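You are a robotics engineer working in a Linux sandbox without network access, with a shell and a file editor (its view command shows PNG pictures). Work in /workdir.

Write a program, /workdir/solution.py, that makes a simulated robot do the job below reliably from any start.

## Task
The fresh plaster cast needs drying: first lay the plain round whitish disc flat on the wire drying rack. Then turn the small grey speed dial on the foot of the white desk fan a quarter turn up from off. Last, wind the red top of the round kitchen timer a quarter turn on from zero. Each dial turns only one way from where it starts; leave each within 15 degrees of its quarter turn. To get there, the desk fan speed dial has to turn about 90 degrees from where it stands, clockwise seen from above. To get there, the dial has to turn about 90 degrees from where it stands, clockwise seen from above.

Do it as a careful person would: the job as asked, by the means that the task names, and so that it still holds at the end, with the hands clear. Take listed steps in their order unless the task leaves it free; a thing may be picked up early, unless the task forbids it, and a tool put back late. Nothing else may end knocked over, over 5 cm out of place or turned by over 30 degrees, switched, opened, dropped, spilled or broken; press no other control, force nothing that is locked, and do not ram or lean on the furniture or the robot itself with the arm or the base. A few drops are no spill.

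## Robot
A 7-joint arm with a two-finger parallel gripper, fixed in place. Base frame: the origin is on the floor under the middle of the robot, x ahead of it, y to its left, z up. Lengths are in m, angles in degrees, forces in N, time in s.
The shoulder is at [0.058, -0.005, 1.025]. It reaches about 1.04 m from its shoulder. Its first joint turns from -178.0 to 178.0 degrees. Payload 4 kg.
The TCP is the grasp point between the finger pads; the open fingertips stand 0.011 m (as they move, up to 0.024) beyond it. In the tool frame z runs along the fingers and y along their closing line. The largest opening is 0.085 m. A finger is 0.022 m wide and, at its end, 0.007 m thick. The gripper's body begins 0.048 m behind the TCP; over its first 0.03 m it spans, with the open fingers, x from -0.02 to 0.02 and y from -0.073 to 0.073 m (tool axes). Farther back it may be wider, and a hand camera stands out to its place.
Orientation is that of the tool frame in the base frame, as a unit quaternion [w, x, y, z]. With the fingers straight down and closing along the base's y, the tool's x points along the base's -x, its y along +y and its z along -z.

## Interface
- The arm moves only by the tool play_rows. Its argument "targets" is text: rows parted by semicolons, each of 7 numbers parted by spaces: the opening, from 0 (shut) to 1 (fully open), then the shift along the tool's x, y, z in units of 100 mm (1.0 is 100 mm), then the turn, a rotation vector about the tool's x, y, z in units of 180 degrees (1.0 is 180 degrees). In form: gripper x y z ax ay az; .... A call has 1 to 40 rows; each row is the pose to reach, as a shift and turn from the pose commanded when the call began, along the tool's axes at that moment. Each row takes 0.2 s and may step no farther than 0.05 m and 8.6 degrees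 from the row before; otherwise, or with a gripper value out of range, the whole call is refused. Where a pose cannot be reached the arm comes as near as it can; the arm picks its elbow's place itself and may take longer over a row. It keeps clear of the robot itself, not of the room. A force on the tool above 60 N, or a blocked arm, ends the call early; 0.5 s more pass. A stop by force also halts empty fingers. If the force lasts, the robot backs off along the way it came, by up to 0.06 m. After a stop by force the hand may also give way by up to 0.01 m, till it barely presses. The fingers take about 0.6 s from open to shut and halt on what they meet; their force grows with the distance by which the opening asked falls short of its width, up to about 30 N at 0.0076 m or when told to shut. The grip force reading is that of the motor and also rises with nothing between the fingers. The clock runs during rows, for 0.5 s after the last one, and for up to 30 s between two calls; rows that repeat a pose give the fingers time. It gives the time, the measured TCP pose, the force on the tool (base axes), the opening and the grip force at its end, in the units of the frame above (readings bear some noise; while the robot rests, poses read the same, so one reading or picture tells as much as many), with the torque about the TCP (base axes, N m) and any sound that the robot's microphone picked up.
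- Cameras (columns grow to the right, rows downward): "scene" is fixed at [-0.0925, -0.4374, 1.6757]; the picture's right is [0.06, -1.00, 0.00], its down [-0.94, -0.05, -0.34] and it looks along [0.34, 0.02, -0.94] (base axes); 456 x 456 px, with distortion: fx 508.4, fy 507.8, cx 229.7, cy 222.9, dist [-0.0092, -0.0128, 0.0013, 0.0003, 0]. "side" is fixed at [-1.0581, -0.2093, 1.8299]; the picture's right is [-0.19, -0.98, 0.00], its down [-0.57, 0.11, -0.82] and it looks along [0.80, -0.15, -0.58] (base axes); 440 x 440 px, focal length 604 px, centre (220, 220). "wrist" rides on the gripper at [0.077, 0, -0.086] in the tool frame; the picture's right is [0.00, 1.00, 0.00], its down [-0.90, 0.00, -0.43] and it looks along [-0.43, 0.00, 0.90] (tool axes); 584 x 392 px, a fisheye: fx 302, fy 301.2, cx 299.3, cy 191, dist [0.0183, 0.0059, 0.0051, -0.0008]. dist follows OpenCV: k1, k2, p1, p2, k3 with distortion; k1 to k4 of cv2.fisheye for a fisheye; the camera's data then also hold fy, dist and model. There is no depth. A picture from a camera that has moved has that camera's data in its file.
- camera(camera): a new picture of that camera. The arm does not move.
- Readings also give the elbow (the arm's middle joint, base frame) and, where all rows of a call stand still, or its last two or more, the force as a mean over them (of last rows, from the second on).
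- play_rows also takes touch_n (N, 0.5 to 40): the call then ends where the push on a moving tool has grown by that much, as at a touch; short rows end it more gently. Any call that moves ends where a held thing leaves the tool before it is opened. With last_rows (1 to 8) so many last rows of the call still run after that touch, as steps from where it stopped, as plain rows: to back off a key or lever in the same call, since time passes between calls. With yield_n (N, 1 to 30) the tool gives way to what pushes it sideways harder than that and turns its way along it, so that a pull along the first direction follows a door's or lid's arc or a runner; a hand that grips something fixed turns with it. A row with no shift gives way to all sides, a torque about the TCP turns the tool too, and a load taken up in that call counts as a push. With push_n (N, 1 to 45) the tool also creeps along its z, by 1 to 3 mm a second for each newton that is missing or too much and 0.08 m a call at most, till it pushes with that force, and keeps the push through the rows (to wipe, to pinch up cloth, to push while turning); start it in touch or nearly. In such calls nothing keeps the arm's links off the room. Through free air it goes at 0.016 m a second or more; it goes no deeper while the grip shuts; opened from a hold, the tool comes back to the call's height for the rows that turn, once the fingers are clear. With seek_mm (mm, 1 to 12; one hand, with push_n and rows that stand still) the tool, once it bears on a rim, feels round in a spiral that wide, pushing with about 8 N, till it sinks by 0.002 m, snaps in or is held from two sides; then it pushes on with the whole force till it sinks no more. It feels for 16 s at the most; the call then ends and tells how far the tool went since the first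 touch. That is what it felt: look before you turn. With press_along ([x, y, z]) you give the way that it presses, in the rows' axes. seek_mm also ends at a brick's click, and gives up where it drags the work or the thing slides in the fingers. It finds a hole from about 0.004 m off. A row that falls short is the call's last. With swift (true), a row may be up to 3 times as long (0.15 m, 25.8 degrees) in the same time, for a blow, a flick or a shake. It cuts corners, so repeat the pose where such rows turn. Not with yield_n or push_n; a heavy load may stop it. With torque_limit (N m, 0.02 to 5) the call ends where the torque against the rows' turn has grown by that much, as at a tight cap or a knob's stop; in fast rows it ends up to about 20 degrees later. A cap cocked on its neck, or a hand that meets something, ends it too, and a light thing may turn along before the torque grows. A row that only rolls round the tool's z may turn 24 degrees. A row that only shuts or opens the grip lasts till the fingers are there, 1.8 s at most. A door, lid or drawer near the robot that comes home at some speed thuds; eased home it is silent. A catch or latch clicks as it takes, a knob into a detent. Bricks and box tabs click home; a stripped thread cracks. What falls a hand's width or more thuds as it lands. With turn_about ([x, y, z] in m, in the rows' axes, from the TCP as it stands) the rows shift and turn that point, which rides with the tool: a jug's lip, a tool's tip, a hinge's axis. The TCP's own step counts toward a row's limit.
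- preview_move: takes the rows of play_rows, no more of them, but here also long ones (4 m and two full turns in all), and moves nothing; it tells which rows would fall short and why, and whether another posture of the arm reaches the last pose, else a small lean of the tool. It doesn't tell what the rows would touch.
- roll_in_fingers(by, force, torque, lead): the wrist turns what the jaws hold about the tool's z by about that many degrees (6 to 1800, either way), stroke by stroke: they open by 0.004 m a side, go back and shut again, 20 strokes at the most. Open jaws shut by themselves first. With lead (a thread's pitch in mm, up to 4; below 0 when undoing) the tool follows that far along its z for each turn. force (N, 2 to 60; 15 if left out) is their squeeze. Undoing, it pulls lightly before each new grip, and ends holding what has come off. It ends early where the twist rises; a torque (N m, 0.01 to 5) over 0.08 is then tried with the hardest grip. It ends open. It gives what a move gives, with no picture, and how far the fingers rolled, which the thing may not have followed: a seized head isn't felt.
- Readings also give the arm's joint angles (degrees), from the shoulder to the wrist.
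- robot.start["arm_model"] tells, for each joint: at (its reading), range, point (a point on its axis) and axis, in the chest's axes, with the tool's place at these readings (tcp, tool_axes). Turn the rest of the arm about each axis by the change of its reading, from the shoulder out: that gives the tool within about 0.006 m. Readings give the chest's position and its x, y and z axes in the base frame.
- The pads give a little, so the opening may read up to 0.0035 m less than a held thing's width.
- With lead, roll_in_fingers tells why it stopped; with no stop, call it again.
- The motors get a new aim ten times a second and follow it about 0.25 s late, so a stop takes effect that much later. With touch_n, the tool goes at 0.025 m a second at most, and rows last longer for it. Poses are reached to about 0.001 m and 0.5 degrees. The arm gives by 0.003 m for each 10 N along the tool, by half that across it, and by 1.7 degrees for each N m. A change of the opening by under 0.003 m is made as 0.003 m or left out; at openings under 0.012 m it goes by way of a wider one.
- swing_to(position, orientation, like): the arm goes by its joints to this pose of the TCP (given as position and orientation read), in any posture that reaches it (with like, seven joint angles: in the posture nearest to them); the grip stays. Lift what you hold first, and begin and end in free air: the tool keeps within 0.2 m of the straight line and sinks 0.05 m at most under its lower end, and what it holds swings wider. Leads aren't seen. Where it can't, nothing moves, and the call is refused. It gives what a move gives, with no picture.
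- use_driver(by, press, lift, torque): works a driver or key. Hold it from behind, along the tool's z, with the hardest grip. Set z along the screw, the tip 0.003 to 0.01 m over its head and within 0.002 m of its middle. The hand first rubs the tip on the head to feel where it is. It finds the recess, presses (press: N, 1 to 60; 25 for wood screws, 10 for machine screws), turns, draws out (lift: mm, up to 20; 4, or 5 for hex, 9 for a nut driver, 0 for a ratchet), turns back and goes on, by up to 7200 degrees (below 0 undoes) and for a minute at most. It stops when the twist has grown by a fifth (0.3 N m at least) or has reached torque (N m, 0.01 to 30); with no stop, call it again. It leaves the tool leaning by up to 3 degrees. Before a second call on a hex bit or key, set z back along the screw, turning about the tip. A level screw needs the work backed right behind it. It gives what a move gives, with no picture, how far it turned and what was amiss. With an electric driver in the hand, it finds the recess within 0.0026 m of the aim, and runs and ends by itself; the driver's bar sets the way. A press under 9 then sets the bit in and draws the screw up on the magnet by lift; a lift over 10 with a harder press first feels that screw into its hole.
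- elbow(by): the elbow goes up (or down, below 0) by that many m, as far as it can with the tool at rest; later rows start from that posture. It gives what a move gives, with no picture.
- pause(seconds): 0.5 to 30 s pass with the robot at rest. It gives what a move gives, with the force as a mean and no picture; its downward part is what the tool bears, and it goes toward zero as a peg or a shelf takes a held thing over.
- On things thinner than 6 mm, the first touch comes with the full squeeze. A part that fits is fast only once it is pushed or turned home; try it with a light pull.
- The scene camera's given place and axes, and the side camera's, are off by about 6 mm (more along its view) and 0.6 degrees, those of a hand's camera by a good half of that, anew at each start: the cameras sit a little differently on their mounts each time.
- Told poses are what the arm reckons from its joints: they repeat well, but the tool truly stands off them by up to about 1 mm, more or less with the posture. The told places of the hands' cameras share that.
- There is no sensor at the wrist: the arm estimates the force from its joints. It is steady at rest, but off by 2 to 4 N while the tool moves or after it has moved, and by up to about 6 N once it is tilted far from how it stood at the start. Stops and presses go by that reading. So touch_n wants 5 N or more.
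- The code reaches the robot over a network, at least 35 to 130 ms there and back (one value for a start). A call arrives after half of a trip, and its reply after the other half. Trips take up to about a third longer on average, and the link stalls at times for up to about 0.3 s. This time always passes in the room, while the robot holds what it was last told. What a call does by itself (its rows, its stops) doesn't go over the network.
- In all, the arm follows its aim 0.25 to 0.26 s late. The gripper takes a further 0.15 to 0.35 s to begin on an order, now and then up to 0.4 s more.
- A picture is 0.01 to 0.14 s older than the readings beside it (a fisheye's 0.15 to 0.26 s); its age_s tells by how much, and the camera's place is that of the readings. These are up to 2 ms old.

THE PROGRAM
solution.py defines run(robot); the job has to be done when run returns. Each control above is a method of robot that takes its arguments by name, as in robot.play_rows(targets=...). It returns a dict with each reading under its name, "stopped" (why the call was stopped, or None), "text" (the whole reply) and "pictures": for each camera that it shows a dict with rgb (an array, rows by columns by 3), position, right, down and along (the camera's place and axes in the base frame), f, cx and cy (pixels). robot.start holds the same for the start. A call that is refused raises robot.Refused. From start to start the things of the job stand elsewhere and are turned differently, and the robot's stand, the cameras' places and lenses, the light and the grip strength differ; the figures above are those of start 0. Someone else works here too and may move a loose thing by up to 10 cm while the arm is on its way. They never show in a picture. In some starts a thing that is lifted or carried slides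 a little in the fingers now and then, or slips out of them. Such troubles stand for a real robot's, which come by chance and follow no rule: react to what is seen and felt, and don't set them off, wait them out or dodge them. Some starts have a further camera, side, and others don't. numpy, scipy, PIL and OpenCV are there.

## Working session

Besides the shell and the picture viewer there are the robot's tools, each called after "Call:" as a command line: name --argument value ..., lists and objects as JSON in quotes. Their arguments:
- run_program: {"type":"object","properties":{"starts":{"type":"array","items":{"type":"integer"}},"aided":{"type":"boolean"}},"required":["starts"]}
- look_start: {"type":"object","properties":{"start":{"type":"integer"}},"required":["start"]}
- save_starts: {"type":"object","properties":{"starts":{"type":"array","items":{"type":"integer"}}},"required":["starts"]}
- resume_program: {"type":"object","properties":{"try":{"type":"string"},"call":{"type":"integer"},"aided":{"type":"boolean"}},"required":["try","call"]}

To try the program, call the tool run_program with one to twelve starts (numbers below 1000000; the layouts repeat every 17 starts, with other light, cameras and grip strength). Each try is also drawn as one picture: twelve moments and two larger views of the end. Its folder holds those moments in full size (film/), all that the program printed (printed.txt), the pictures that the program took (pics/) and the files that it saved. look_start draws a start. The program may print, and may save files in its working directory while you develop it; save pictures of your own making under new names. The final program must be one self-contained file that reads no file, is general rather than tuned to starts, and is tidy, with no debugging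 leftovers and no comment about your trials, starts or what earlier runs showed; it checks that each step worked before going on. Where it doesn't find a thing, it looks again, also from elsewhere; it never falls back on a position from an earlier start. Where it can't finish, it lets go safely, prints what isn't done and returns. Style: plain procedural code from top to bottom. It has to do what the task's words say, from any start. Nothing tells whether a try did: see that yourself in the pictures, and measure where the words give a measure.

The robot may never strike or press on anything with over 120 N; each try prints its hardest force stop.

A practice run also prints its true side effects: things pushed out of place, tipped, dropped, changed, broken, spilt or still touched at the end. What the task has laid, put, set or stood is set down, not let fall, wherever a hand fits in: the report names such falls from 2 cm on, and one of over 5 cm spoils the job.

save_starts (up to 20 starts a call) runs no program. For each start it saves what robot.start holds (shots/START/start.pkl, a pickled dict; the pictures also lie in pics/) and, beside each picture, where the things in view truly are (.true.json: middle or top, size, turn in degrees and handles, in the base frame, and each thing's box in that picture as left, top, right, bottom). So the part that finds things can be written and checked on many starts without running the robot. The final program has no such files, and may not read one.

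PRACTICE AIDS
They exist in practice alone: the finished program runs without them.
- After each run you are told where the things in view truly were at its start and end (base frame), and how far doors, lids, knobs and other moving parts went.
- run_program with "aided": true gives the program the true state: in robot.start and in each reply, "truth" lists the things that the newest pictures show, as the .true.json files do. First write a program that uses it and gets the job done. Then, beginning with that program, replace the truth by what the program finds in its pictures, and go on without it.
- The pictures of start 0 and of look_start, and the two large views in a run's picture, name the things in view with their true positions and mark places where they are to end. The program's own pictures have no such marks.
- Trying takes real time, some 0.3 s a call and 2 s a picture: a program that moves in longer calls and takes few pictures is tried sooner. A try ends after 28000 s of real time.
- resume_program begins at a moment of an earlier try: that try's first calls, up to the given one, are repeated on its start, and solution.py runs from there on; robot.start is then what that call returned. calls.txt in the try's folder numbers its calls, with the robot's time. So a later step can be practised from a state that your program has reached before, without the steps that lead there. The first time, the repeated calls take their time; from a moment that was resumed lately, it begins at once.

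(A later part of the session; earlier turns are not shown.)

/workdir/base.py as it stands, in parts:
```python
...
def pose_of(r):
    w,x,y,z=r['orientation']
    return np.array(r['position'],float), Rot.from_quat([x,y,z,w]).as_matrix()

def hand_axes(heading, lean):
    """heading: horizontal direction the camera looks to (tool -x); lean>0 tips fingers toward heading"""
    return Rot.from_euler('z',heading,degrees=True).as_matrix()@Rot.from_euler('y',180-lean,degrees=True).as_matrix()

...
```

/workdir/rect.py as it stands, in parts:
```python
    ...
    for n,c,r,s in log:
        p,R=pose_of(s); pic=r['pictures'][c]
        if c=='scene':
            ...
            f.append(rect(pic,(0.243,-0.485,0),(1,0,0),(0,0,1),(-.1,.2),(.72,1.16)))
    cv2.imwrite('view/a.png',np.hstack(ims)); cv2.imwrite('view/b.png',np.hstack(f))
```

View /workdir/view/c.png

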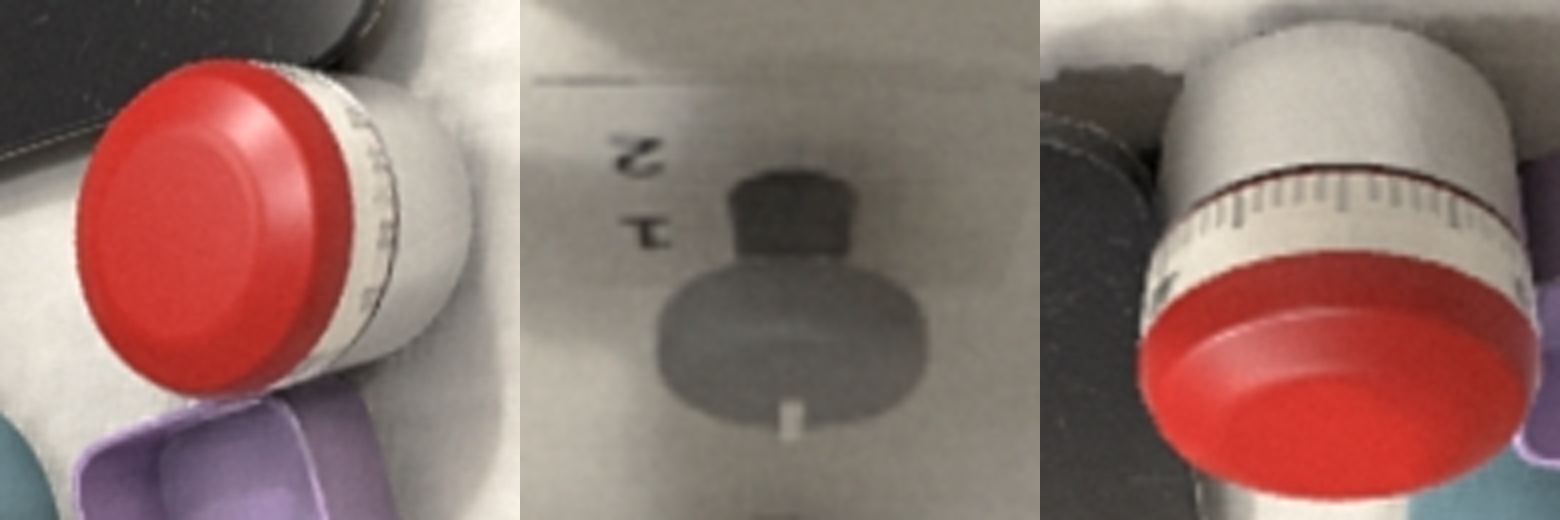

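```bash
cd /workdir; cat > exp.py <<'E'

class X:
    def __init__(s,robot):
        s.robot=robot; s.r=robot.start; s.p,s.R=pose_of(s.r); s.log=[]; s.g=1.0
    def path(s,poses,g=None,quiet=False,**k):
        if g is not None: s.g=g
        rows=';'.join(' '.join('%.5f'%v for v in [s.g,*(s.R.T@(p-s.p)*10),*(Rot.from_matrix(s.R.T@R).as_rotvec()/np.pi)]) for p,R in poses)
        s.r=r=s.robot.play_rows(targets=rows,**k)
        p,R=pose_of(r)
        if r['stopped'] or np.linalg.norm(p-poses[-1][0])>0.02: s.p,s.R=p,R
        else: s.p,s.R=poses[-1]
        s.log.append(('move',poses,r))
        if not quiet: print('t',r['time_s'],'err',np.round((p-poses[-1][0])*1000,1),np.round(np.degrees(Rot.from_matrix(R@poses[-1][1].T).as_rotvec()),1),'J',r['joint angles'],r['stopped'],'F',r['ft_force'],'T',r['torque'],'w',r['gripper_width'],r['finger_force'],{k:v for k,v in r.items() if 'sound' in k or 'hear' in k})
        return r
    def go(s,p,R=None,g=None,step=0.04,turn=8,**k):
        p=np.array(p,float); R=s.R if R is None else R
        rv=Rot.from_matrix(s.R.T@R).as_rotvec()
        n=int(max(1,np.ceil(np.linalg.norm(p-s.p)/step),np.ceil(np.degrees(np.linalg.norm(rv))/turn)))
        return s.path([(s.p+(p-s.p)*i/n,s.R@Rot.from_rotvec(rv*i/n).as_matrix()) for i in range(1,n+1)],g,**k)
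    def grip(s,g): return s.path([(s.p,s.R)],g)
    def snap(s,name,cams=('wrist',)):
        for c in cams:
            r=s.robot.camera(camera=c); s.log.append((name,c,r,s.r))
        for t in r.get('truth',[]):
            if t['name'] in('fresh round cast','dial','desk fan speed dial','kitchen timer','desk fan'): print('    ',name,t['name'],t['centre'],t.get('now'),t.get('yaw'),t.get('tilt'))
        return r
    def save(s): pickle.dump(s.log,open('log.pkl','wb'))
E
cat base.py exp.py - > solution.py <<'E'

def run(robot):
    x=X(robot); V=hand_axes(0,0)
    T={t['name']:t for t in robot.start['truth']}
    x.go([x.p[0],x.p[1],1.2],V); x.go([0.08,-0.4,1.2]); x.go([0.08,-0.5,1.02]); x.snap('survey')
    d=np.array(T['fresh round cast']['centre'])
    R=hand_axes(0,15)
    x.go(d+[-0.03,0,0.12],R); r=x.snap('predisc')
    d=np.array([t for t in r['truth'] if t['name']=='fresh round cast'][0]['centre'])
    o=d-R@[0.002,0,0.012]+[0,0,0.001]
    x.go(o+[0,0,0.04]); x.go(o,step=0.01); x.snap('around')
    x.grip(0.); x.snap('held')
    x.go(o+[0,0,0.043],step=0.015); x.snap('lifted')
    g=np.array([0.095,-0.415,0.748])+(o-d)
    x.go(g+[0,0,0.043],step=0.03); x.snap('carried',('wrist','side'))
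    x.go(g+[0,0,0.026],step=0.001,touch_n=5); print(x.r['text'])
    x.grip(1.); x.go(x.p+[0,0,0.08]); x.snap('laid')
    k=np.array([0.243,-0.485,0.784])
    def kp(h,lean=47,back=0):
        R=hand_axes(h,lean); return k-R@[0,0,0.014+back],R
    p,R=kp(26,back=0.07); x.go(p,R,g=0.55); x.snap('predial')
    for i in range(3):
        x.go(*kp(26),step=0.01); x.snap('atdial',('wrist','side'))
        x.grip(0.); x.snap('dialheld')
        for j in range(3):
            x.path([kp(26-10*j-2.5*n) for n in range(1,5)]); print(x.r['text'].split('chest')[-1]); x.snap('turned')
        x.grip(0.55); x.snap('released')
        x.path([kp(-4+5*n) for n in range(1,7)])
    x.go(*kp(26,back=0.07)); x.snap('after')
    x.go([0.08,-0.5,0.92],V,g=1.0)
    t=np.array([-0.014,-0.63,0.788])
    def tp(h,up=0): return t+[0,0,0.008+up],hand_axes(h,0)
    x.go(*tp(100,0.08)); x.snap('pretimer')
    x.go(*tp(100),step=0.01); x.snap('attimer')
    x.grip(0.); x.snap('timerheld')
    for j in range(3):
        x.path([tp(100-30*j-5*n) for n in range(1,7)]); print(x.r['text'].split('chest')[-1]); x.snap('tturned')
    x.grip(1.); x.go(*tp(10,0.08)); x.snap('timerafter')
    robot.pause(seconds=20); x.snap('later')
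    x.save()
E
```

```text
(no output)
```

Call:
run_program --starts '[0]' --aided true

```text
start 0: the program ran to its end; ended at 97 s after 84 calls; force stops 0; side effects: none; picture: runs/004_start0/film.png
truly, at the start (base frame, m): fresh round cast middle [0.185, -0.663, 0.748], turned -173.0 degrees; drying rack top [0.095, -0.435, 0.771], turned 0.0 degrees; desk fan speed dial middle [0.243, -0.485, 0.781], turned to 0.0 degrees (shut 0.0, open 120.0); dial middle [-0.014, -0.63, 0.788], turned to 0.0 degrees (shut 0.0, open 355.0); desk fan head middle [0.33, -0.485, 1.006], turned to 0.0 degrees (shut 0.0, open 25.0); desk fan vanes middle [0.258, -0.485, 1.006], turned to -0.0 degrees (shut 0.0, open 360.0); desk fan middle [0.305, -0.485, 0.876], turned 0.0 degrees; desk fan plug middle [0.476, -0.6, 0.9], turned -90.0 degrees; desk fan cord middle [0.448, -0.572, 0.777]; drying rack middle [0.095, -0.434, 0.756], turned 0.0 degrees
truly, at the end (base frame, m): fresh round cast middle [0.095, -0.415, 0.779], turned -173.0 degrees; drying rack top [0.095, -0.435, 0.771], turned 0.0 degrees; desk fan speed dial middle [0.243, -0.485, 0.781], turned to 89.4 degrees (shut 0.0, open 120.0); dial middle [-0.017, -0.629, 0.788], turned to 59.4 degrees (shut 0.0, open 355.0); kitchen timer middle [-0.017, -0.629, 0.757], turned -29.0 degrees; square mould middle [0.055, -0.66, 0.755], turned 8.0 degrees; powder spoon middle [-0.065, -0.525, 0.749], turned 4.0 degrees; kitchen scale middle [-0.132, -0.72, 0.749], turned 1.0 degrees; round mould middle [0.045, -0.77, 0.755], turned 0.0 degrees; mixing stick middle [-0.206, -0.558, 0.811], turned 0.0 degrees; kitchen scale tare button middle [-0.075, -0.805, 0.759], slid to -0.0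 (shut 0.0, open 0.002); mixing stick middle [-0.206, -0.535, 0.811], turned 0.0 degrees; mixing stick middle [-0.206, -0.512, 0.811], turned 0.0 degrees; alginate jar lid middle [-0.1, -0.405, 0.842], turned 0.0 degrees; stick pot middle [-0.22, -0.535, 0.782], turned 0.0 degrees; drying rack middle [0.095, -0.434, 0.756], turned 0.0 degrees
truly, parts that move: desk fan speed dial turns from 0 (shut) to 120 (open) degrees: 0 at the start, 0 to 89.4 on the way, 89.4 at the end; dial turns from 0 (shut) to 355 (open) degrees: 0 at the start, 0 to 61.8 on the way, 59.4 at the end; desk fan head turns from 0 (shut) to 25 (open) degrees: 0 at the start, 0 to 0.2 on the way, 0.2 at the end; desk fan vanes turns from 0 (shut) to 360 (open) degrees: -0 at the start, -0 to 31854 on the way, 31854 at the end; vibrator plate slides from 0 (shut) to 3 (open) mm: -0 at the start, -0 to -0 on the way, -0 at the end; kitchen scale tare button slides from 0 (shut) to 2 (open) mm: -0 at the start, -0 to -0 on the way, -0 at the end
ld fresh round cast [0.095, -0.415, 0.779] None -173.0 0
     timerheld desk fan speed dial [0.243, -0.485, 0.781] 89.4 None None
     timerheld dial [-0.015, -0.63, 0.788] 0.0 None None
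     timerheld kitchen timer [-0.015, -0.63, 0.757] None -1.0 0
t 69.8 err [-0.3  0.7  1.3] [-0.3  0.1 -0.3] J [-91.6, 57.3, 12.1, 60.8, -11.5, 62.7, -6.7] None F [1.5, -0.8, -0.4] T [-0.16, -0.05, 0.2] w 0.0612 30.2 {}
 axes: [[1.0, 0.0, 0.0], [0.0, 1.0, 0.0], [0.0, 0.0, 1.0]]
     tturned fresh round cast [0.095, -0.415, 0.779] None -173.0 0
     tturned desk fan speed dial [0.243, -0.485, 0.781] 89.4 None None
     tturned dial [-0.016, -0.631, 0.788] 21.2 None None
     tturned kitchen timer [-0.016, -0.631, 0.757] None -9.0 0
t 71.6 err [-0.5  0.4  1.2] [-0.1  0.2 -0.1] J [-88.6, 58.0, 19.2, 60.6, -17.8, 63.9, -33.1] None F [0.0, -0.1, 0.1] T [-0.21, -0.06, 0.02] w 0.0612 29.7 {}
 axes: [[1.0, 0.0, 0.0], [0.0, 1.0, 0.0], [0.0, 0.0, 1.0]]
     tturned fresh round cast [0.095, -0.415, 0.779] None -173.0 0
     tturned desk fan speed dial [0.243, -0.485, 0.781] 89.4 None None
     tturned dial [-0.017, -0.63, 0.788] 43.7 None None
     tturned kitchen timer [-0.017, -0.63, 0.757] None -17.0 0
t 73.4 err [-0.8  0.7  1.2] [-0.   0.  -0.5] J [-85.9, 58.8, 25.9, 60.8, -24.3, 65.2, -59.9] None F [1.2, 0.3, -0.4] T [-0.13, 0.2, 0.13] w 0.0612 29.8 {}
 axes: [[1.0, 0.0, 0.0], [0.0, 1.0, 0.0], [0.0, 0.0, 1.0]]
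     tturned fresh round cast [0.095, -0.415, 0.779] None -173.0 0
     tturned desk fan speed dial [0.243, -0.485, 0.781] 89.4 None None
     tturned dial [-0.017, -0.629, 0.788] 61.8 None None
     tturned kitchen timer [-0.017, -0.629, 0.757] None -29.0 0
t 74.6 err [-0.8  0.7  1.2] [-0.   0.  -0.5] J [-85.9, 58.8, 25.9, 60.7, -24.2, 65.2, -59.8] None F [0.9, 0.5, -0.4] T [-0.15, 0.2, 0.13] w 0.0853 0.0 {}
t 76.3 err [-0.7  1.6  0.3] [-0.   0.  -0.5] J [-85.8, 53.7, 27.3, 56.1, -22.5, 74.6, -61.4] None F [0.1, 1.0, 0.4] T [-0.32, 0.09, 0.19] w 0.0853 0.0 {}
     timerafter fresh round cast [0.095, -0.415, 0.779] None -173.0 0
     timerafter desk fan speed dial [0.243, -0.485, 0.781] 89.4 None None
     timerafter dial [-0.017, -0.629, 0.788] 61.5 None None
     timerafter kitchen timer [-0.017, -0.629, 0.757] None -29.0 0
     later fresh round cast [0.095, -0.415, 0.779] None -173.0 0
     later desk fan speed dial [0.243, -0.485, 0.781] 89.4 None None
     later dial [-0.017, -0.629, 0.788] 59.4 None None
     later kitchen timer [-0.017, -0.629, 0.757] None -29.0 0
```

```bash
cd /workdir; grep -v -e 'axes' -e 'fresh round' -e 'kitchen timer' -e ' dial \[-0' runs/004_start0/printed.txt | sed 's/ J \[[^]]*\]//; s/desk fan speed //' | grep -v 'desk fan \[0.305, -0.485, 0.876\] None 0.0 0' | cut -c1-170 | head -90
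```

```text
t 1.3 err [0.1 0.5 0.4] [-0.2 -0.2 -0. ] None F [0.9, -0.1, -0.6] T [-0.17, 0.14, -0.02] w 0.0853 0.1 {}
t 4.4 err [ 1.1 -0.1  0.8] [-0.1  0.   0.1] None F [1.1, 0.5, -0.1] T [-0.15, 0.21, 0.01] w 0.0853 0.1 {}
t 6.2 err [ 0.5 -0.3  1.1] [0.1 0.  0. ] None F [-1.0, 1.3, 1.4] T [-0.18, -0.15, 0.09] w 0.0853 0.1 {}
     survey dial [0.243, -0.485, 0.781] 0.0 None None
t 8.8 err [ 0.8 -0.1  1.9] [ 0.1 -0.2  0.4] None F [-0.4, 0.5, -0.9] T [0.03, -0.08, -0.06] w 0.0853 0.1 {}
     predisc dial [0.243, -0.485, 0.781] 0.0 None None
t 10.5 err [ 0.5 -0.6  0.7] [ 0.1 -0.2  0.4] None F [-0.6, 1.4, -0.2] T [-0.28, -0.06, -0.04] w 0.0853 0.1 {}
t 12.1 err [-0.  -0.3  0.7] [ 0.1 -0.2  0.2] None F [-1.2, 0.6, 0.3] T [-0.07, -0.15, 0.03] w 0.0853 0.0 {}
     around dial [0.243, -0.485, 0.781] 0.0 None None
t 13.8 err [-0.  -0.3  1.2] [ 0.1 -0.2  0.2] None F [-0.6, -0.1, 3.7] T [0.11, -0.01, 0.16] w 0.07 30.0 {}
     held dial [0.243, -0.485, 0.781] 0.0 None None
t 15.0 err [-0.4  0.1  0.4] [ 0.1 -0.1  0.2] None F [-0.6, 0.7, -0.6] T [-0.18, -0.17, 0.01] w 0.07 29.2 {}
     lifted dial [0.243, -0.485, 0.781] 0.0 None None
t 17.4 err [ 0.3 -0.4  0.8] [-0.  -0.2  0.3] None F [-0.8, 0.6, -1.6] T [-0.01, -0.21, 0.0] w 0.07 29.7 {}
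     carried dial [0.243, -0.485, 0.781] 0.0 None None
t 21.1 err [-0.3 -0.8  6.3] [ 0.1 -0.1  0.4] stopped in row 15: the force on the tool changed by as much as was asked; the commanded pose now lies on the row's line, as f
time_s: 21.1
position: [0.0935, -0.4158, 0.7934]
orientation: [0.131, -0.003, 0.991, 0.001]
ft_force: [0.2, 0.0, -0.7]
torque: [-0.09, -0.07, -0.01]
gripper_width: 0.07
finger_force: 30.0
joint angles: [-84.1, 37.8, 17.9, 111.7, -40.5, 42.0, -48.1]
elbow: [0.081, -0.2592, 1.356]
joints allow a turn about the tool's z of: [150.0, -320.0]
chest position: [0.0, 0.0002, 1.0248]
stopped in row 15: the force on the tool changed by as much as was asked; the commanded pose now lies on the row's line, as far along as the tool got
t 22.2 err [0. 0. 0.] [0. 0. 0.] None F [0.1, -0.1, -1.0] T [-0.06, -0.08, 0.0] w 0.0848 0.1 {}
t 23.4 err [0.8 0.7 0.1] [-0.1  0.1 -0.2] None F [-0.5, 0.3, -1.7] T [-0.23, -0.02, -0.09] w 0.0848 0.1 {}
     laid dial [0.243, -0.485, 0.781] 0.0 None None
t 25.2 err [-0.2 -0.9  0.3] [-0.1  0.2 -0.2] None F [0.0, 0.1, 0.5] T [-0.01, 0.12, 0.13] w 0.0467 0.2 {}
     predial dial [0.243, -0.485, 0.781] 0.0 None None
t 27.4 err [ 0.6  0.3 -0.7] [-0.1  0.1 -0.4] None F [-0.1, -0.2, 0.4] T [0.03, 0.01, 0.14] w 0.0467 0.1 {}
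     atdial dial [0.243, -0.485, 0.781] 0.0 None None
t 29.3 err [ 0.  -0.6  0.1] [-0.1  0.1 -0.4] None F [-1.5, -0.2, 0.1] T [0.08, -0.13, 0.2] w 0.0276 29.4 {}
     dialheld dial [0.243, -0.485, 0.781] 0.1 None None
t 30.7 err [ 0.2 -0.6  0.1] [ 0.   0.1 -0.2] None F [-0.2, 0.0, -2.9] T [0.09, -0.32, 0.11] w 0.0276 30.0 {}
     turned dial [0.243, -0.485, 0.781] 9.9 None None
t 32.1 err [ 0.3 -0.5  0.1] [-0.1  0.2 -0.1] None F [-2.1, -1.0, 0.2] T [0.2, -0.16, 0.33] w 0.0276 30.0 {}
     turned dial [0.243, -0.485, 0.781] 19.8 None None
t 33.5 err [ 0.1 -0.4  0.1] [-0.   0.1 -0.3] None F [-0.9, 1.4, -1.6] T [0.06, -0.21, 0.16] w 0.0276 29.4 {}
     turned dial [0.243, -0.485, 0.781] 29.8 None None
t 35.0 err [ 0.1 -0.4  0.2] [ 0.   0.1 -0.1] None F [-0.5, 0.7, -1.6] T [0.06, -0.22, 0.14] w 0.0467 0.0 {}
     released dial [0.243, -0.485, 0.781] 29.8 None None
t 36.8 err [-0.4 -0.3 -0.7] [-0.3  0.3 -0.4] None F [-0.3, 0.2, 0.4] T [0.05, -0.06, 0.12] w 0.0467 0.1 {}
t 37.5 err [-0.3 -0.6 -0.3] [-0.3  0.3 -0.5] None F [-0.6, 0.5, 0.7] T [0.02, -0.08, 0.1] w 0.0467 0.1 {}
     atdial dial [0.243, -0.485, 0.781] 29.8 None None
t 39.5 err [-0.3 -0.9 -0.2] [-0.3  0.2 -0.2] None F [-0.8, -0.5, 1.5] T [-0.12, -0.07, 0.11] w 0.0276 29.7 {}
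     dialheld dial [0.243, -0.485, 0.781] 29.2 None None
t 40.9 err [-0.4 -0.8 -0.4] [-0.3  0.3 -0.4] None F [-0.4, 1.9, -0.5] T [-0.12, -0.1, 0.06] w 0.0276 29.6 {}
     turned dial [0.243, -0.485, 0.781] 39.5 None None
t 42.3 err [-0.5 -0.4 -0.1] [-0.2  0.3 -0.4] None F [-0.6, -0.3, -0.3] T [0.16, -0.15, 0.13] w 0.0276 30.2 {}
     turned dial [0.243, -0.485, 0.781] 49.6 None None
t 43.7 err [-0.7 -0.4 -0.2] [-0.2  0.3 -0.2] None F [-2.0, -0.4, -2.1] T [0.28, -0.43, 0.12] w 0.0276 29.9 {'heard': 'click'}
heard: click
     turned dial [0.243, -0.485, 0.781] 59.5 None None
t 44.9 err [-0.7 -0.4 -0.1] [-0.2  0.3 -0.2] None F [-2.1, -0.9, -1.9] T [0.28, -0.44, 0.13] w 0.0467 0.2 {}
     released dial [0.243, -0.485, 0.781] 59.5 None None
t 46.7 err [ 0.1 -0.6 -0.5] [-0.1  0.1 -0.3] None F [-2.4, -0.5, -1.0] T [-0.02, -0.29, 0.08] w 0.0467 0.0 {}
t 47.5 err [ 0.1 -0.7 -0. ] [-0.2  0.1 -0.5] None F [-2.4, -0.2, -0.9] T [-0.03, -0.26, 0.05] w 0.0467 0.1 {}
     atdial dial [0.243, -0.485, 0.781] 59.6 None None
t 49.0 err [-0.2 -0.8 -0. ] [-0.2  0.1 -0.5] None F [-2.5, -0.3, -1.0] T [-0.06, -0.35, 0.05] w 0.0276 30.2 {}
     dialheld dial [0.243, -0.485, 0.781] 59.6 None None
t 50.4 err [-0.2 -0.5 -0.1] [-0.1  0.2 -0.2] None F [-2.0, 0.9, -1.4] T [-0.02, -0.28, 0.02] w 0.0276 29.1 {}
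     turned dial [0.243, -0.485, 0.781] 69.4 None None
t 51.8 err [-0.2 -0.6 -0.1] [-0.1  0.2 -0.1] None F [-1.6, 0.6, 1.2] T [0.05, -0.02, 0.05] w 0.0276 29.9 {}
     turned dial [0.243, -0.485, 0.781] 79.3 None None
t 53.2 err [-0.3 -0.3 -0.1] [-0.   0.1 -0.3] None F [-1.9, 0.6, -1.0] T [0.05, -0.31, 0.18] w 0.0276 29.2 {}
     turned dial [0.243, -0.485, 0.781] 89.4 None None
t 54.5 err [-0.3 -0.4 -0. ] [-0.   0.1 -0.3] None F [-1.7, -0.1, -1.0] T [0.06, -0.28, 0.18] w 0.0467 0.1 {}
     released dial [0.243, -0.485, 0.781] 89.4 None None
t 56.3 err [-0.5 -0.1 -0.9] [ 0.2  0.4 -0.2] None F [-0.5, -1.7, -0.7] T [0.12, -0.13, 0.38] w 0.0467 0.1 {}
t 58.0 err [ 0.6 -0.5  0.2] [-0.2  0.2 -0.2] None F [-0.6, 0.2, -0.9] T [-0.06, -0.04, 0.06] w 0.0467 0.0 {}
     after dial [0.243, -0.485, 0.781] 89.4 None None
t 60.0 err [0.4 1.  0.7] [-0.5 -0.2 -0.2] None F [-0.5, 1.2, -1.8] T [-0.24, 0.04, 0.09] w 0.0848 0.1 {}
t 63.3 err [-0.1  1.2  0.8] [-0.3  0.2 -0.2] None F [-0.2, -0.5, 0.0] T [0.01, 0.11, 0.01] w 0.0848 0.0 {}
     pretimer dial [0.243, -0.485, 0.781] 89.4 None None
t 66.2 err [-1.   1.3  0.9] [-0.3  0.2 -0.3] None F [-0.9, 0.1, -0.6] T [-0.05, -0.06, 0.13] w 0.0848 0.1 {}
     attimer dial [0.243, -0.485, 0.781] 89.4 None None
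t 67.9 err [-0.7  1.2  1.1] [-0.2  0.1 -0.3] None F [-0.3, -0.1, -0.8] T [-0.18, -0.1, 0.15] w 0.0612 29.5 {}
     timerheld dial [0.243, -0.485, 0.781] 89.4 None None
t 69.8 err [-0.3  0.7  1.3] [-0.3  0.1 -0.3] None F [1.5, -0.8, -0.4] T [-0.16, -0.05, 0.2] w 0.0612 30.2 {}
     tturned dial [0.243, -0.485, 0.781] 89.4 None None
t 71.6 err [-0.5  0.4  1.2] [-0.1  0.2 -0.1] None F [0.0, -0.1, 0.1] T [-0.21, -0.06, 0.02] w 0.0612 29.7 {}
     tturned dial [0.243, -0.485, 0.781] 89.4 None None
t 73.4 err [-0.8  0.7  1.2] [-0.   0.  -0.5] None F [1.2, 0.3, -0.4] T [-0.13, 0.2, 0.13] w 0.0612 29.8 {}
     tturned dial [0.243, -0.485, 0.781] 89.4 None None
t 74.6 err [-0.8  0.7  1.2] [-0.   0.  -0.5] None F [0.9, 0.5, -0.4] T [-0.15, 0.2, 0.13] w 0.0853 0.0 {}
t 76.3 err [-0.7  1.6  0.3] [-0.   0.  -0.5] None F [0.1, 1.0, 0.4] T [-0.32, 0.09, 0.19] w 0.0853 0.0 {}
```

```bash
cd /workdir; python3 - <<'E'
import pickle,cv2,numpy as np
from base import *
log=pickle.load(open('runs/004_start0/log.pkl','rb'))
ims=[];seen=set()
for e in log:
    if e[0]=='move': continue
    n,c,r,s=e
    h=[t['now'] for t in r['truth'] if t['name']=='desk fan head']
    print(n,h,end='; ')
    if c=='wrist' and n in('predisc','around','lifted','laid','predial','atdial','after','attimer','timerafter') and n not in seen:
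        seen.add(n); im=cv2.cvtColor(r['pictures'][c]['rgb'],cv2.COLOR_RGB2BGR); cv2.putText(im,n,(5,20),0,.7,(0,255,0),2); ims.append(im)
cv2.imwrite('view/a.png',np.vstack([np.hstack(ims[i:i+3]) for i in (0,3,6)]))
E
```

```text
survey [0.0]; predisc [0.0]; around []; held []; lifted []; carried [0.0]; carried [0.0]; laid [0.0]; predial [0.0]; atdial [0.0]; atdial [0.0]; dialheld [0.1]; turned [0.1]; turned [0.1]; turned [0.1]; released [0.1]; atdial [0.1]; atdial [0.1]; dialheld [0.1]; turned [0.2]; turned [0.2]; turned [0.2]; released [0.2]; atdial [0.2]; atdial [0.2]; dialheld [0.2]; turned [0.2]; turned [0.2]; turned [0.2]; released [0.2]; after [0.2]; pretimer []; attimer []; timerheld []; tturned []; tturned []; tturned []; timerafter []; later []; 
```

View /workdir/view/a.png

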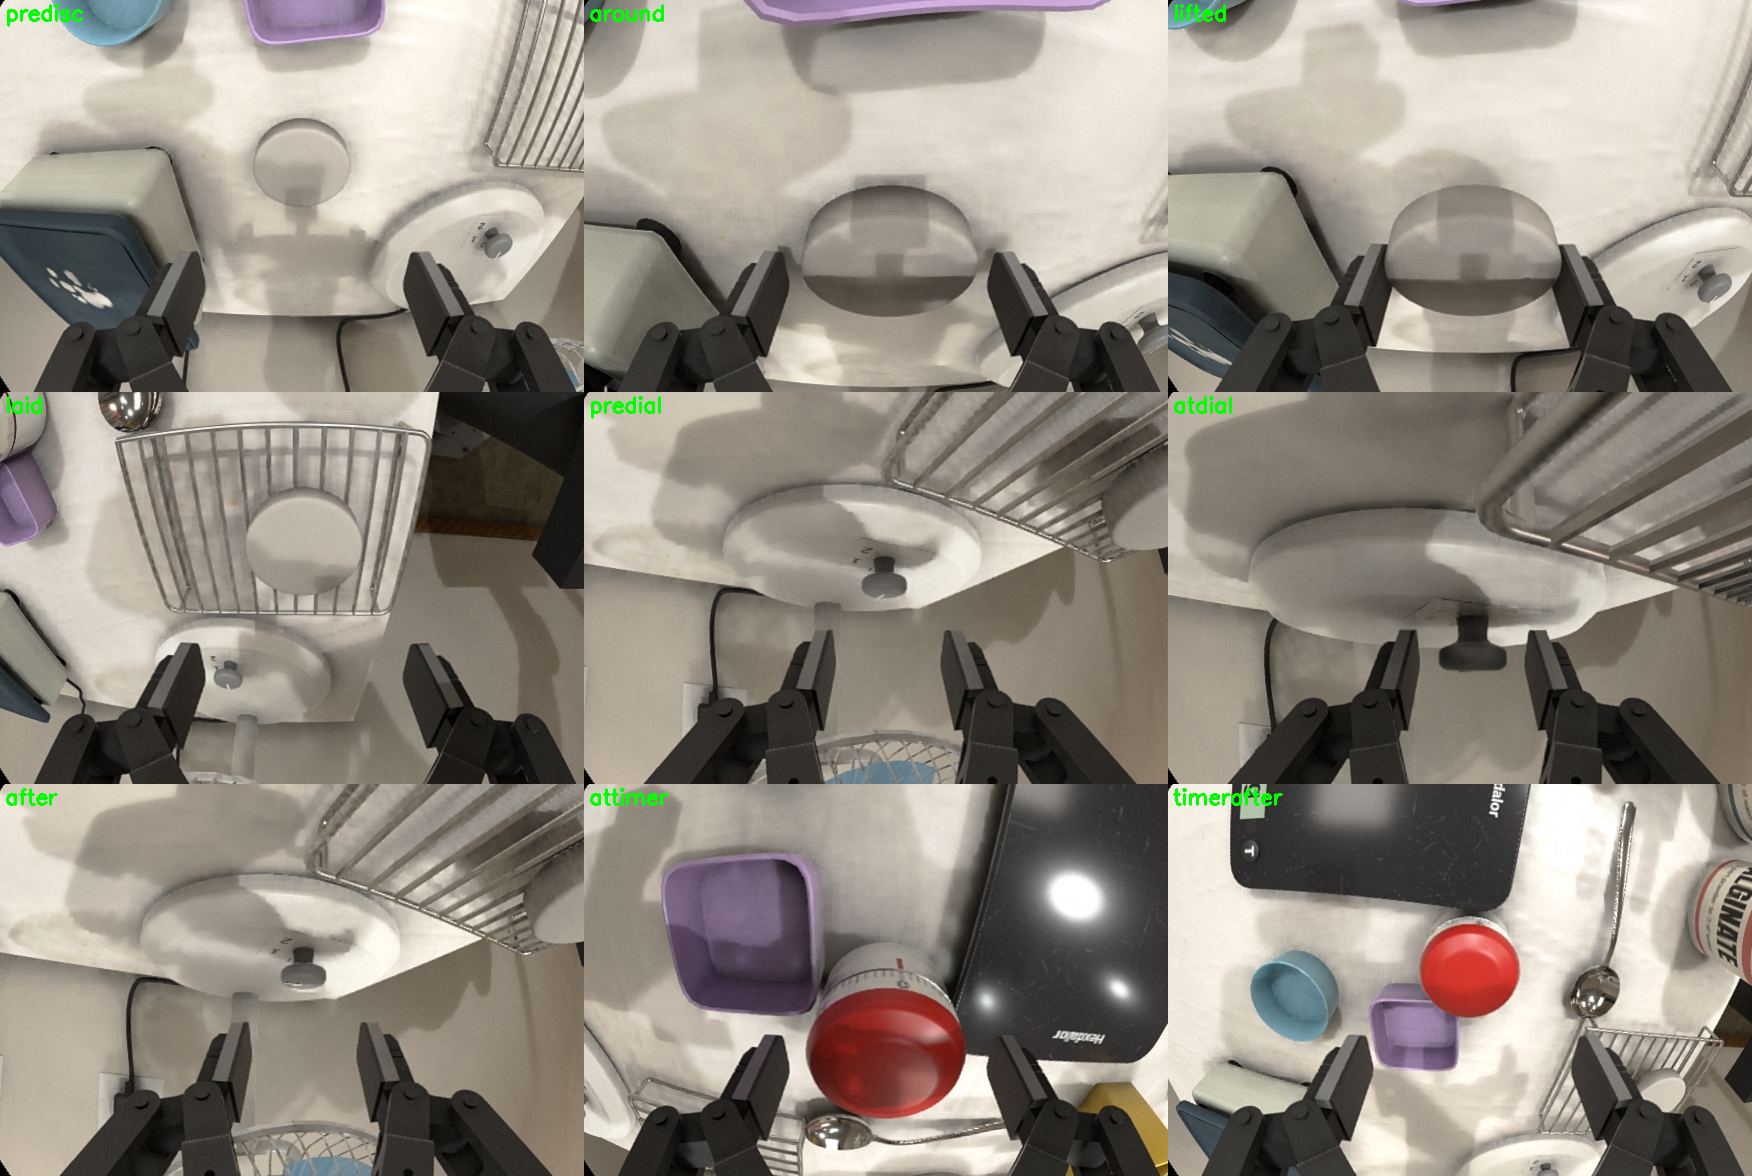

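```bash
cd /workdir; cat > kin.py <<'E'
import numpy as np
from scipy.spatial.transform import Rotation as Rot
def arm_of(start):
    m=start['arm_model']; C=np.array(start['chest axes'],float).T; o=np.array(start['chest position'])
    ax=np.array(m['axis'])@C.T; ax/=np.linalg.norm(ax,axis=1,keepdims=True)
    return dict(at=np.radians(m['at']),lim=np.radians(m['range']),pt=np.array(m['point'])@C.T+o,ax=ax,tcp=C@m['tcp']+o,R=Rot.from_matrix(C@np.array(m['tool_axes']).T).as_matrix())
def fk(a,q):
    Rs=Rot.from_rotvec(a['ax']*(q-a['at'])[:,None]).as_matrix()
    R=np.eye(3); t=np.zeros(3); pts=[];axs=[]
    for i in range(7):
        pts.append(R@a['pt'][i]+t); axs.append(R@a['ax'][i])
        t=t+R@(a['pt'][i]-Rs[i]@a['pt'][i]); R=R@Rs[i]
    return R@a['tcp']+t,R@a['R'],np.array(pts),np.array(axs)
def ik(a,q,p,R,n=20):
    for _ in range(n):
        p0,R0,pts,axs=fk(a,q)
        e=np.r_[p-p0,Rot.from_matrix(R@R0.T).as_rotvec()]
        if np.abs(e).max()<1e-4: break
        J=np.vstack([np.cross(axs,p0-pts).T,axs.T])
        q=q+J.T@np.linalg.solve(J@J.T+1e-4*np.eye(6),e)
    return q
E
python3 - <<'E'
import pickle,numpy as np
from kin import *; from base import *
np.set_printoptions(precision=3,suppress=True,linewidth=200)
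s=pickle.load(open('shots/0/start.pkl','rb')); a=arm_of(s)
print(fk(a,np.zeros(7))[2],fk(a,np.zeros(7))[3],fk(a,np.zeros(7))[:2])
log=pickle.load(open('runs/004_start0/log.pkl','rb'))
q=a['at'].copy(); qq=q.copy()
for e in log:
    if e[0]!='move': continue
    for p,R in e[1]: q=ik(a,q,p,R); qq=ik(a,qq,p,R)
    qr=np.radians(e[2]['joint angles'])
    if len(e[1])>4: print(np.round(np.degrees(qr)),'step',np.round(np.degrees(q-qr)),'cum',np.round(np.degrees(qq-qr)),'fkerr',np.round((fk(a,qr)[0]-e[2]['position'])*1000))
    q=qr
E
```

```text
[[ 0.06   0.     0.896]
 [ 0.06  -0.005  1.025]
 [ 0.06  -0.012  1.235]
 [ 0.06  -0.005  1.446]
 [ 0.06   0.001  1.654]
 [ 0.06   0.001  1.76 ]
 [ 0.06   0.002  1.927]] [[ 0.  0.  1.]
 [-0.  1.  0.]
 [ 0.  0. -1.]
 [-0.  1. -0.]
 [ 0. -0. -1.]
 [-0.  1. -0.]
 [-0. -0. -1.]] (array([0.06 , 0.002, 2.069]), array([[-1.,  0.,  0.],
       [-0., -1.,  0.],
       [ 0.,  0.,  1.]]))
[-62.  14.  37.  64.  -9. 104. -84.] step [-1. -0. -1.  0.  0. -0. -0.] cum [-1. -0. -2.  0.  0. -0. -0.] fkerr [-1.  0.  0.]
[-68.  29.  33.  76. -16.  80. -79.] step [ 1.  0.  2.  0. -1. -0.  1.] cum [-0. -0. -0.  0.  0. -0. -0.] fkerr [-0.  1. -0.]
[-81.  59.  24.  46. -36.  80. -79.] step [ 0. -0. -0.  0.  0. -0. -0.] cum [-0. -0. -0.  0.  0. -1. -0.] fkerr [-1.  0. -1.]
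[-78.  66.  22.  51. -38.  69. -77.] step [ 0. -0.  0.  0. -0. -0. -0.] cum [ 0. -0. -0.  0.  0. -0. -0.] fkerr [ 0. -0. -0.]
[-84.  36.  19. 112. -39.  43. -49.] step [ 0.  0.  1.  0. -1.  0.  0.] cum [ 0.  0.  0.  0. -0. -0.  0.] fkerr [-1.  0.  0.]
[-84.  38.  18. 112. -40.  42. -48.] step [-0.  1. -1.  0. -1. -1.  1.] cum [-0.  1. -0.  0. -1. -1.  1.] fkerr [ 0. -0.  0.]
[-94.  59.   7.  67. -43.  88. -40.] step [-0.  0. -0. -0.  0.  0. -0.] cum [-0.  0. -1. -0.  0. -0. -0.] fkerr [ 0.  1. -0.]
[-90.  61.   6.  75. -46.  78. -37.] step [-0.  0. -0. -1.  0.  0. -0.] cum [-0.  0. -1. -1.  1.  0. -0.] fkerr [0. 0. 0.]
[-90.  61.   5.  75. -45.  78. -37.] step [-0.  0. -1. -1.  1.  0. -0.] cum [-0.  0. -0. -1.  0.  1. -0.] fkerr [ 0.  0. -0.]
[-90.  61.   5.  75. -45.  78. -37.] step [-0.  0. -1. -0.  0.  0. -0.] cum [-0.  0. -1. -0.  1. -0. -0.] fkerr [-1.  1. -0.]
[-91.  61.   4.  74. -44.  78. -38.] step [-0.  0. -1. -0.  0.  0.  0.] cum [-0.  0. -1. -0.  0. -0.  0.] fkerr [ 0. -0.  0.]
[-68.  34.  31.  88. -19.  63. -76.] step [-0.  0. -1. -1.  0.  1. -0.] cum [-1.  0. -1. -1.  1.  0. -1.] fkerr [ 0.  1. -1.]
[-95.  52.   5.  56.  -4.  72.  19.] step [-0.  1.  0. -1. -1.  1.  0.] cum [-1.  1. -1. -1.  1.  1. -0.] fkerr [-0.  0.  0.]
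[-94.  57.   5.  61.  -5.  62.  19.] step [-0.  0. -0. -1.  0.  1.  0.] cum [-1.  0. -1. -1.  1.  1. -0.] fkerr [ 0.  0. -0.]
[-92.  57.  12.  61. -12.  63.  -7.] step [-0.  0. -0. -1.  0.  0. -0.] cum [-1.  0. -1. -1.  1.  0. -1.] fkerr [0. 0. 0.]
[-89.  58.  19.  61. -18.  64. -33.] step [-0.  0. -0. -0.  0.  0.  0.] cum [-1.  0. -2. -0.  1. -0. -1.] fkerr [-1.  0. -0.]
[-86.  59.  26.  61. -24.  65. -60.] step [-0.  0. -0. -0.  0.  0.  0.] cum [-1. -0. -2. -0.  2. -0. -0.] fkerr [-0.  0. -0.]
```

Call:
save_starts --starts '[20,21,22,23,24,25,26,27,28,29,30,31,32,33,34,35,36,37,38,39]'

```text
shots/20: start.pkl, pics/000_scene.true.json, pics/000_wrist.true.json, pics/000_side.true.json
shots/21: start.pkl, pics/000_scene.true.json, pics/000_wrist.true.json, pics/000_side.true.json
shots/22: start.pkl, pics/000_scene.true.json, pics/000_wrist.true.json, pics/000_side.true.json
shots/23: start.pkl, pics/000_scene.true.json, pics/000_wrist.true.json, pics/000_side.true.json
shots/24: start.pkl, pics/000_scene.true.json, pics/000_wrist.true.json, pics/000_side.true.json
shots/25: start.pkl, pics/000_scene.true.json, pics/000_wrist.true.json, pics/000_side.true.json
shots/26: start.pkl, pics/000_scene.true.json, pics/000_wrist.true.json, pics/000_side.true.json
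shots/27: start.pkl, pics/000_scene.true.json, pics/000_wrist.true.json, pics/000_side.true.json
shots/28: start.pkl, pics/000_scene.true.json, pics/000_wrist.true.json, pics/000_side.true.json
shots/29: start.pkl, pics/000_scene.true.json, pics/000_wrist.true.json, pics/000_side.true.json
shots/30: start.pkl, pics/000_scene.true.json, pics/000_wrist.true.json, pics/000_side.true.json
shots/31: start.pkl, pics/000_scene.true.json, pics/000_wrist.true.json, pics/000_side.true.json
shots/32: start.pkl, pics/000_scene.true.json, pics/000_wrist.true.json, pics/000_side.true.json
shots/33: start.pkl, pics/000_scene.true.json, pics/000_wrist.true.json, pics/000_side.true.json
shots/34: start.pkl, pics/000_scene.true.json, pics/000_wrist.true.json, pics/000_side.true.json
shots/35: start.pkl, pics/000_scene.true.json, pics/000_wrist.true.json, pics/000_side.true.json
shots/36: start.pkl, pics/000_scene.true.json, pics/000_wrist.true.json, pics/000_side.true.json
shots/37: start.pkl, pics/000_scene.true.json, pics/000_wrist.true.json, pics/000_side.true.json
shots/38: start.pkl, pics/000_scene.true.json, pics/000_wrist.true.json, pics/000_side.true.json
shots/39: start.pkl, pics/000_scene.true.json, pics/000_wrist.true.json, pics/000_side.true.json
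```

Call:
save_starts --starts '[40,41,42,43,44,45,46,47,48,49,50,51,52,53,54,55,56,57,58,59]'

```text
shots/40: start.pkl, pics/000_scene.true.json, pics/000_wrist.true.json, pics/000_side.true.json
shots/41: start.pkl, pics/000_scene.true.json, pics/000_wrist.true.json, pics/000_side.true.json
shots/42: start.pkl, pics/000_scene.true.json, pics/000_wrist.true.json, pics/000_side.true.json
shots/43: start.pkl, pics/000_scene.true.json, pics/000_wrist.true.json, pics/000_side.true.json
shots/44: start.pkl, pics/000_scene.true.json, pics/000_wrist.true.json, pics/000_side.true.json
shots/45: start.pkl, pics/000_scene.true.json, pics/000_wrist.true.json, pics/000_side.true.json
shots/46: start.pkl, pics/000_scene.true.json, pics/000_wrist.true.json, pics/000_side.true.json
shots/47: start.pkl, pics/000_scene.true.json, pics/000_wrist.true.json, pics/000_side.true.json
shots/48: start.pkl, pics/000_scene.true.json, pics/000_wrist.true.json, pics/000_side.true.json
shots/49: start.pkl, pics/000_scene.true.json, pics/000_wrist.true.json, pics/000_side.true.json
shots/50: start.pkl, pics/000_scene.true.json, pics/000_wrist.true.json, pics/000_side.true.json
shots/51: start.pkl, pics/000_scene.true.json, pics/000_wrist.true.json, pics/000_side.true.json
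shots/52: start.pkl, pics/000_scene.true.json, pics/000_wrist.true.json, pics/000_side.true.json
shots/53: start.pkl, pics/000_scene.true.json, pics/000_wrist.true.json, pics/000_side.true.json
shots/54: start.pkl, pics/000_scene.true.json, pics/000_wrist.true.json, pics/000_side.true.json
shots/55: start.pkl, pics/000_scene.true.json, pics/000_wrist.true.json, pics/000_side.true.json
shots/56: start.pkl, pics/000_scene.true.json, pics/000_wrist.true.json, pics/000_side.true.json
shots/57: start.pkl, pics/000_scene.true.json, pics/000_wrist.true.json, pics/000_side.true.json
shots/58: start.pkl, pics/000_scene.true.json, pics/000_wrist.true.json, pics/000_side.true.json
shots/59: start.pkl, pics/000_scene.true.json, pics/000_wrist.true.json, pics/000_side.true.json
```

Call:
save_starts --starts '[60,61,62,63,64,65,66,67,68,69,70,71,72,73,74,75,76,77,78,79]'

```text
shots/60: start.pkl, pics/000_scene.true.json, pics/000_wrist.true.json, pics/000_side.true.json
shots/61: start.pkl, pics/000_scene.true.json, pics/000_wrist.true.json, pics/000_side.true.json
shots/62: start.pkl, pics/000_scene.true.json, pics/000_wrist.true.json, pics/000_side.true.json
shots/63: start.pkl, pics/000_scene.true.json, pics/000_wrist.true.json, pics/000_side.true.json
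shots/64: start.pkl, pics/000_scene.true.json, pics/000_wrist.true.json, pics/000_side.true.json
shots/65: start.pkl, pics/000_scene.true.json, pics/000_wrist.true.json, pics/000_side.true.json
shots/66: start.pkl, pics/000_scene.true.json, pics/000_wrist.true.json, pics/000_side.true.json
shots/67: start.pkl, pics/000_scene.true.json, pics/000_wrist.true.json, pics/000_side.true.json
shots/68: start.pkl, pics/000_scene.true.json, pics/000_wrist.true.json, pics/000_side.true.json
shots/69: start.pkl, pics/000_scene.true.json, pics/000_wrist.true.json, pics/000_side.true.json
shots/70: start.pkl, pics/000_scene.true.json, pics/000_wrist.true.json, pics/000_side.true.json
shots/71: start.pkl, pics/000_scene.true.json, pics/000_wrist.true.json, pics/000_side.true.json
shots/72: start.pkl, pics/000_scene.true.json, pics/000_wrist.true.json, pics/000_side.true.json
shots/73: start.pkl, pics/000_scene.true.json, pics/000_wrist.true.json, pics/000_side.true.json
shots/74: start.pkl, pics/000_scene.true.json, pics/000_wrist.true.json, pics/000_side.true.json
shots/75: start.pkl, pics/000_scene.true.json, pics/000_wrist.true.json, pics/000_side.true.json
shots/76: start.pkl, pics/000_scene.true.json, pics/000_wrist.true.json, pics/000_side.true.json
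shots/77: start.pkl, pics/000_scene.true.json, pics/000_wrist.true.json, pics/000_side.true.json
shots/78: start.pkl, pics/000_scene.true.json, pics/000_wrist.true.json, pics/000_side.true.json
shots/79: start.pkl, pics/000_scene.true.json, pics/000_wrist.true.json, pics/000_side.true.json
```

Call:
save_starts --starts '[80,81,82,83,84,85,86,87,88,89,90,91,92,93,94,95,96,97,98,99]'

```text
shots/80: start.pkl, pics/000_scene.true.json, pics/000_wrist.true.json, pics/000_side.true.json
shots/81: start.pkl, pics/000_scene.true.json, pics/000_wrist.true.json, pics/000_side.true.json
shots/82: start.pkl, pics/000_scene.true.json, pics/000_wrist.true.json, pics/000_side.true.json
shots/83: start.pkl, pics/000_scene.true.json, pics/000_wrist.true.json, pics/000_side.true.json
shots/84: start.pkl, pics/000_scene.true.json, pics/000_wrist.true.json, pics/000_side.true.json
shots/85: start.pkl, pics/000_scene.true.json, pics/000_wrist.true.json, pics/000_side.true.json
shots/86: start.pkl, pics/000_scene.true.json, pics/000_wrist.true.json, pics/000_side.true.json
shots/87: start.pkl, pics/000_scene.true.json, pics/000_wrist.true.json, pics/000_side.true.json
shots/88: start.pkl, pics/000_scene.true.json, pics/000_wrist.true.json, pics/000_side.true.json
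shots/89: start.pkl, pics/000_scene.true.json, pics/000_wrist.true.json, pics/000_side.true.json
shots/90: start.pkl, pics/000_scene.true.json, pics/000_wrist.true.json, pics/000_side.true.json
shots/91: start.pkl, pics/000_scene.true.json, pics/000_wrist.true.json, pics/000_side.true.json
shots/92: start.pkl, pics/000_scene.true.json, pics/000_wrist.true.json, pics/000_side.true.json
shots/93: start.pkl, pics/000_scene.true.json, pics/000_wrist.true.json, pics/000_side.true.json
shots/94: start.pkl, pics/000_scene.true.json, pics/000_wrist.true.json, pics/000_side.true.json
shots/95: start.pkl, pics/000_scene.true.json, pics/000_wrist.true.json, pics/000_side.true.json
shots/96: start.pkl, pics/000_scene.true.json, pics/000_wrist.true.json, pics/000_side.true.json
shots/97: start.pkl, pics/000_scene.true.json, pics/000_wrist.true.json, pics/000_side.true.json
shots/98: start.pkl, pics/000_scene.true.json, pics/000_wrist.true.json, pics/000_side.true.json
shots/99: start.pkl, pics/000_scene.true.json, pics/000_wrist.true.json, pics/000_side.true.json
```

```bash
cd /workdir; cat > data.py <<'E'
import pickle, json, glob, os, numpy as np
def load(i):
    s=pickle.load(open(f'/workdir/shots/{i}/start.pkl','rb')); th={}
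    for f in sorted(glob.glob(f'/workdir/shots/{i}/pics/*.true.json')):
        for t in json.load(open(f))['things']:
            th.setdefault(t['name']+('_top' if 'top' in t else ''),t)
    return s,th
IDS=sorted(int(d) for d in os.listdir('/workdir/shots'))
E
python3 - <<'E'
from data import *
from base import *
np.set_printoptions(precision=3,suppress=True,linewidth=200)
ims=[]
for i in IDS:
    s,th=load(i); k=np.array(th['desk fan speed dial']['centre']); y=th['drying rack_top']['yaw']
    R=Rot.from_euler('z',y,degrees=True).as_matrix(); f=lambda p:np.round(R.T@(np.array(p)-k*[1,1,0]),2)
    J=np.array(s['joint angles'])
    if i<17: print(i,'sh',f([.06,0,0])[:2],'disc',f(th['fresh round cast']['centre'])[:2],'timer',f(th['dial']['centre'])[:2],np.hypot(*(np.array(th['dial']['centre'][:2])-[.06,0])).round(3),np.hypot(*(np.array(th['fresh round cast']['centre'][:2])-[.06,0])).round(3),th.get('kitchen timer',{}).get('yaw'))
    else:
        s0,t0=load(i%17)
        assert t0['fresh round cast']['centre']==th['fresh round cast']['centre'] and t0['dial']['centre']==th['dial']['centre']
    if abs(J[2])>45 or f(s['position'])[0]>0.1 : print('   odd',i,J,f(s['position']),s['orientation'])
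A=[load(i)[0] for i in IDS]
print({str(list(s['pictures'])) for s in A}, {s['pictures']['wrist']['rgb'].shape for s in A},{s['pictures']['scene']['rgb'].shape for s in A})
print(np.ptp([s['position'] for s in A],axis=0),np.min([s['position'] for s in A],axis=0))
W=[]
for s in A:
    w=s['pictures']['wrist']; p,R=pose_of(s)
    W.append([w['f'],w['cx'],w['cy'],*(R.T@(w['position']-p)),*(R.T@w['along']),s['gripper_width']])
W=np.array(W); print(W.min(0),W.max(0),sep='\n')
E
```

```text
0 sh [-0.18  0.48] disc [-0.06 -0.18] timer [-0.26 -0.15] 0.634 0.675 None
   odd 0 [ -25.    14.5   17.5   89.    -4.4   77.1 -136.9] [0.14 0.23 1.05] [0.001, 0.0, 1.0, 0.0]
1 sh [-0.15  0.49] disc [-0.03 -0.19] timer [-0.26 -0.14] 0.647 0.695 None
   odd 1 [117.3 -28.3  70.   89.6  26.8  99.6 135.1] [0.11 0.31 1.14] [0.0, 0.0, 1.0, 0.0]
2 sh [-0.18  0.54] disc [-0.07 -0.16] timer [-0.26 -0.15] 0.684 0.706 None
   odd 2 [ -16.9   11.    23.6   92.6   -4.5   77.3 -139. ] [0.13 0.31 1.06] [0.0, 0.0, 1.0, 0.0]
3 sh [-0.15  0.54] disc [-0.02 -0.17] timer [-0.26 -0.14] 0.695 0.72 None
4 sh [-0.18  0.54] disc [-0.05 -0.2 ] timer [-0.26 -0.15] 0.684 0.744 None
5 sh [-0.18  0.48] disc [-0.05 -0.21] timer [-0.26 -0.15] 0.634 0.706 None
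6 sh [-0.15  0.49] disc [ 0.02 -0.21] timer [-0.26 -0.14] 0.647 0.723 None
   odd 6 [-127.4  -18.7  -83.9   95.9  -18.7   86.3 -134.9] [-0.01  0.21  1.09] [0.001, 0.0, 1.0, 0.0]
7 sh [-0.18  0.48] disc [-0.16 -0.09] timer [-0.08 -0.17] 0.666 0.576 None
8 sh [-0.18  0.48] disc [-0.06 -0.19] timer [-0.26 -0.15] 0.634 0.689 None
9 sh [-0.18  0.54] disc [-0.04 -0.22] timer [-0.26 -0.15] 0.684 0.769 0.0
10 sh [-0.23  0.48] disc [-0.03 -0.17] timer [-0.26 -0.15] 0.63 0.681 None
11 sh [-0.18  0.48] disc [-0.05 -0.21] timer [-0.26 -0.15] 0.634 0.711 None
12 sh [-0.18  0.54] disc [-0.16 -0.09] timer [-0.05 -0.21] 0.752 0.625 None
13 sh [-0.23  0.48] disc [ 0.04 -0.19] timer [-0.07 -0.22] 0.724 0.725 None
14 sh [-0.45  0.34] disc [-0.16 -0.09] timer [-0.23 -0.39] 0.762 0.522 None
   odd 14 [ -6.6  30.6 -46.4  66.9  21.6  90.9 144.8] [-0.01  0.13  1.09] [0.0, 0.001, 1.0, 0.001]
15 sh [-0.15  0.49] disc [-0.09 -0.18] timer [-0.26 -0.14] 0.647 0.674 None
16 sh [-0.18  0.48] disc [-0.16 -0.09] timer [-0.09 -0.18] 0.67 0.576 None
   odd 22 [ -15.9   13.4   26.4   76.2   -5.9   91.8 -138.5] [0.15 0.25 1.13] [0.0, 0.0, 1.0, 0.0]
   odd 23 [  53.7   33.5   96.    84.   -33.7   98.2 -142. ] [0.13 0.21 1.1 ] [0.001, 0.0, 1.0, -0.001]
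   odd 36 [ -38.5   14.7    7.2   87.7   -1.9   77.7 -134.2] [0.12 0.25 1.06] [0.0, 0.0, 1.0, 0.0]Traceback (most recent call last):
  File "<stdin>", line 12, in <module>
AssertionError
```

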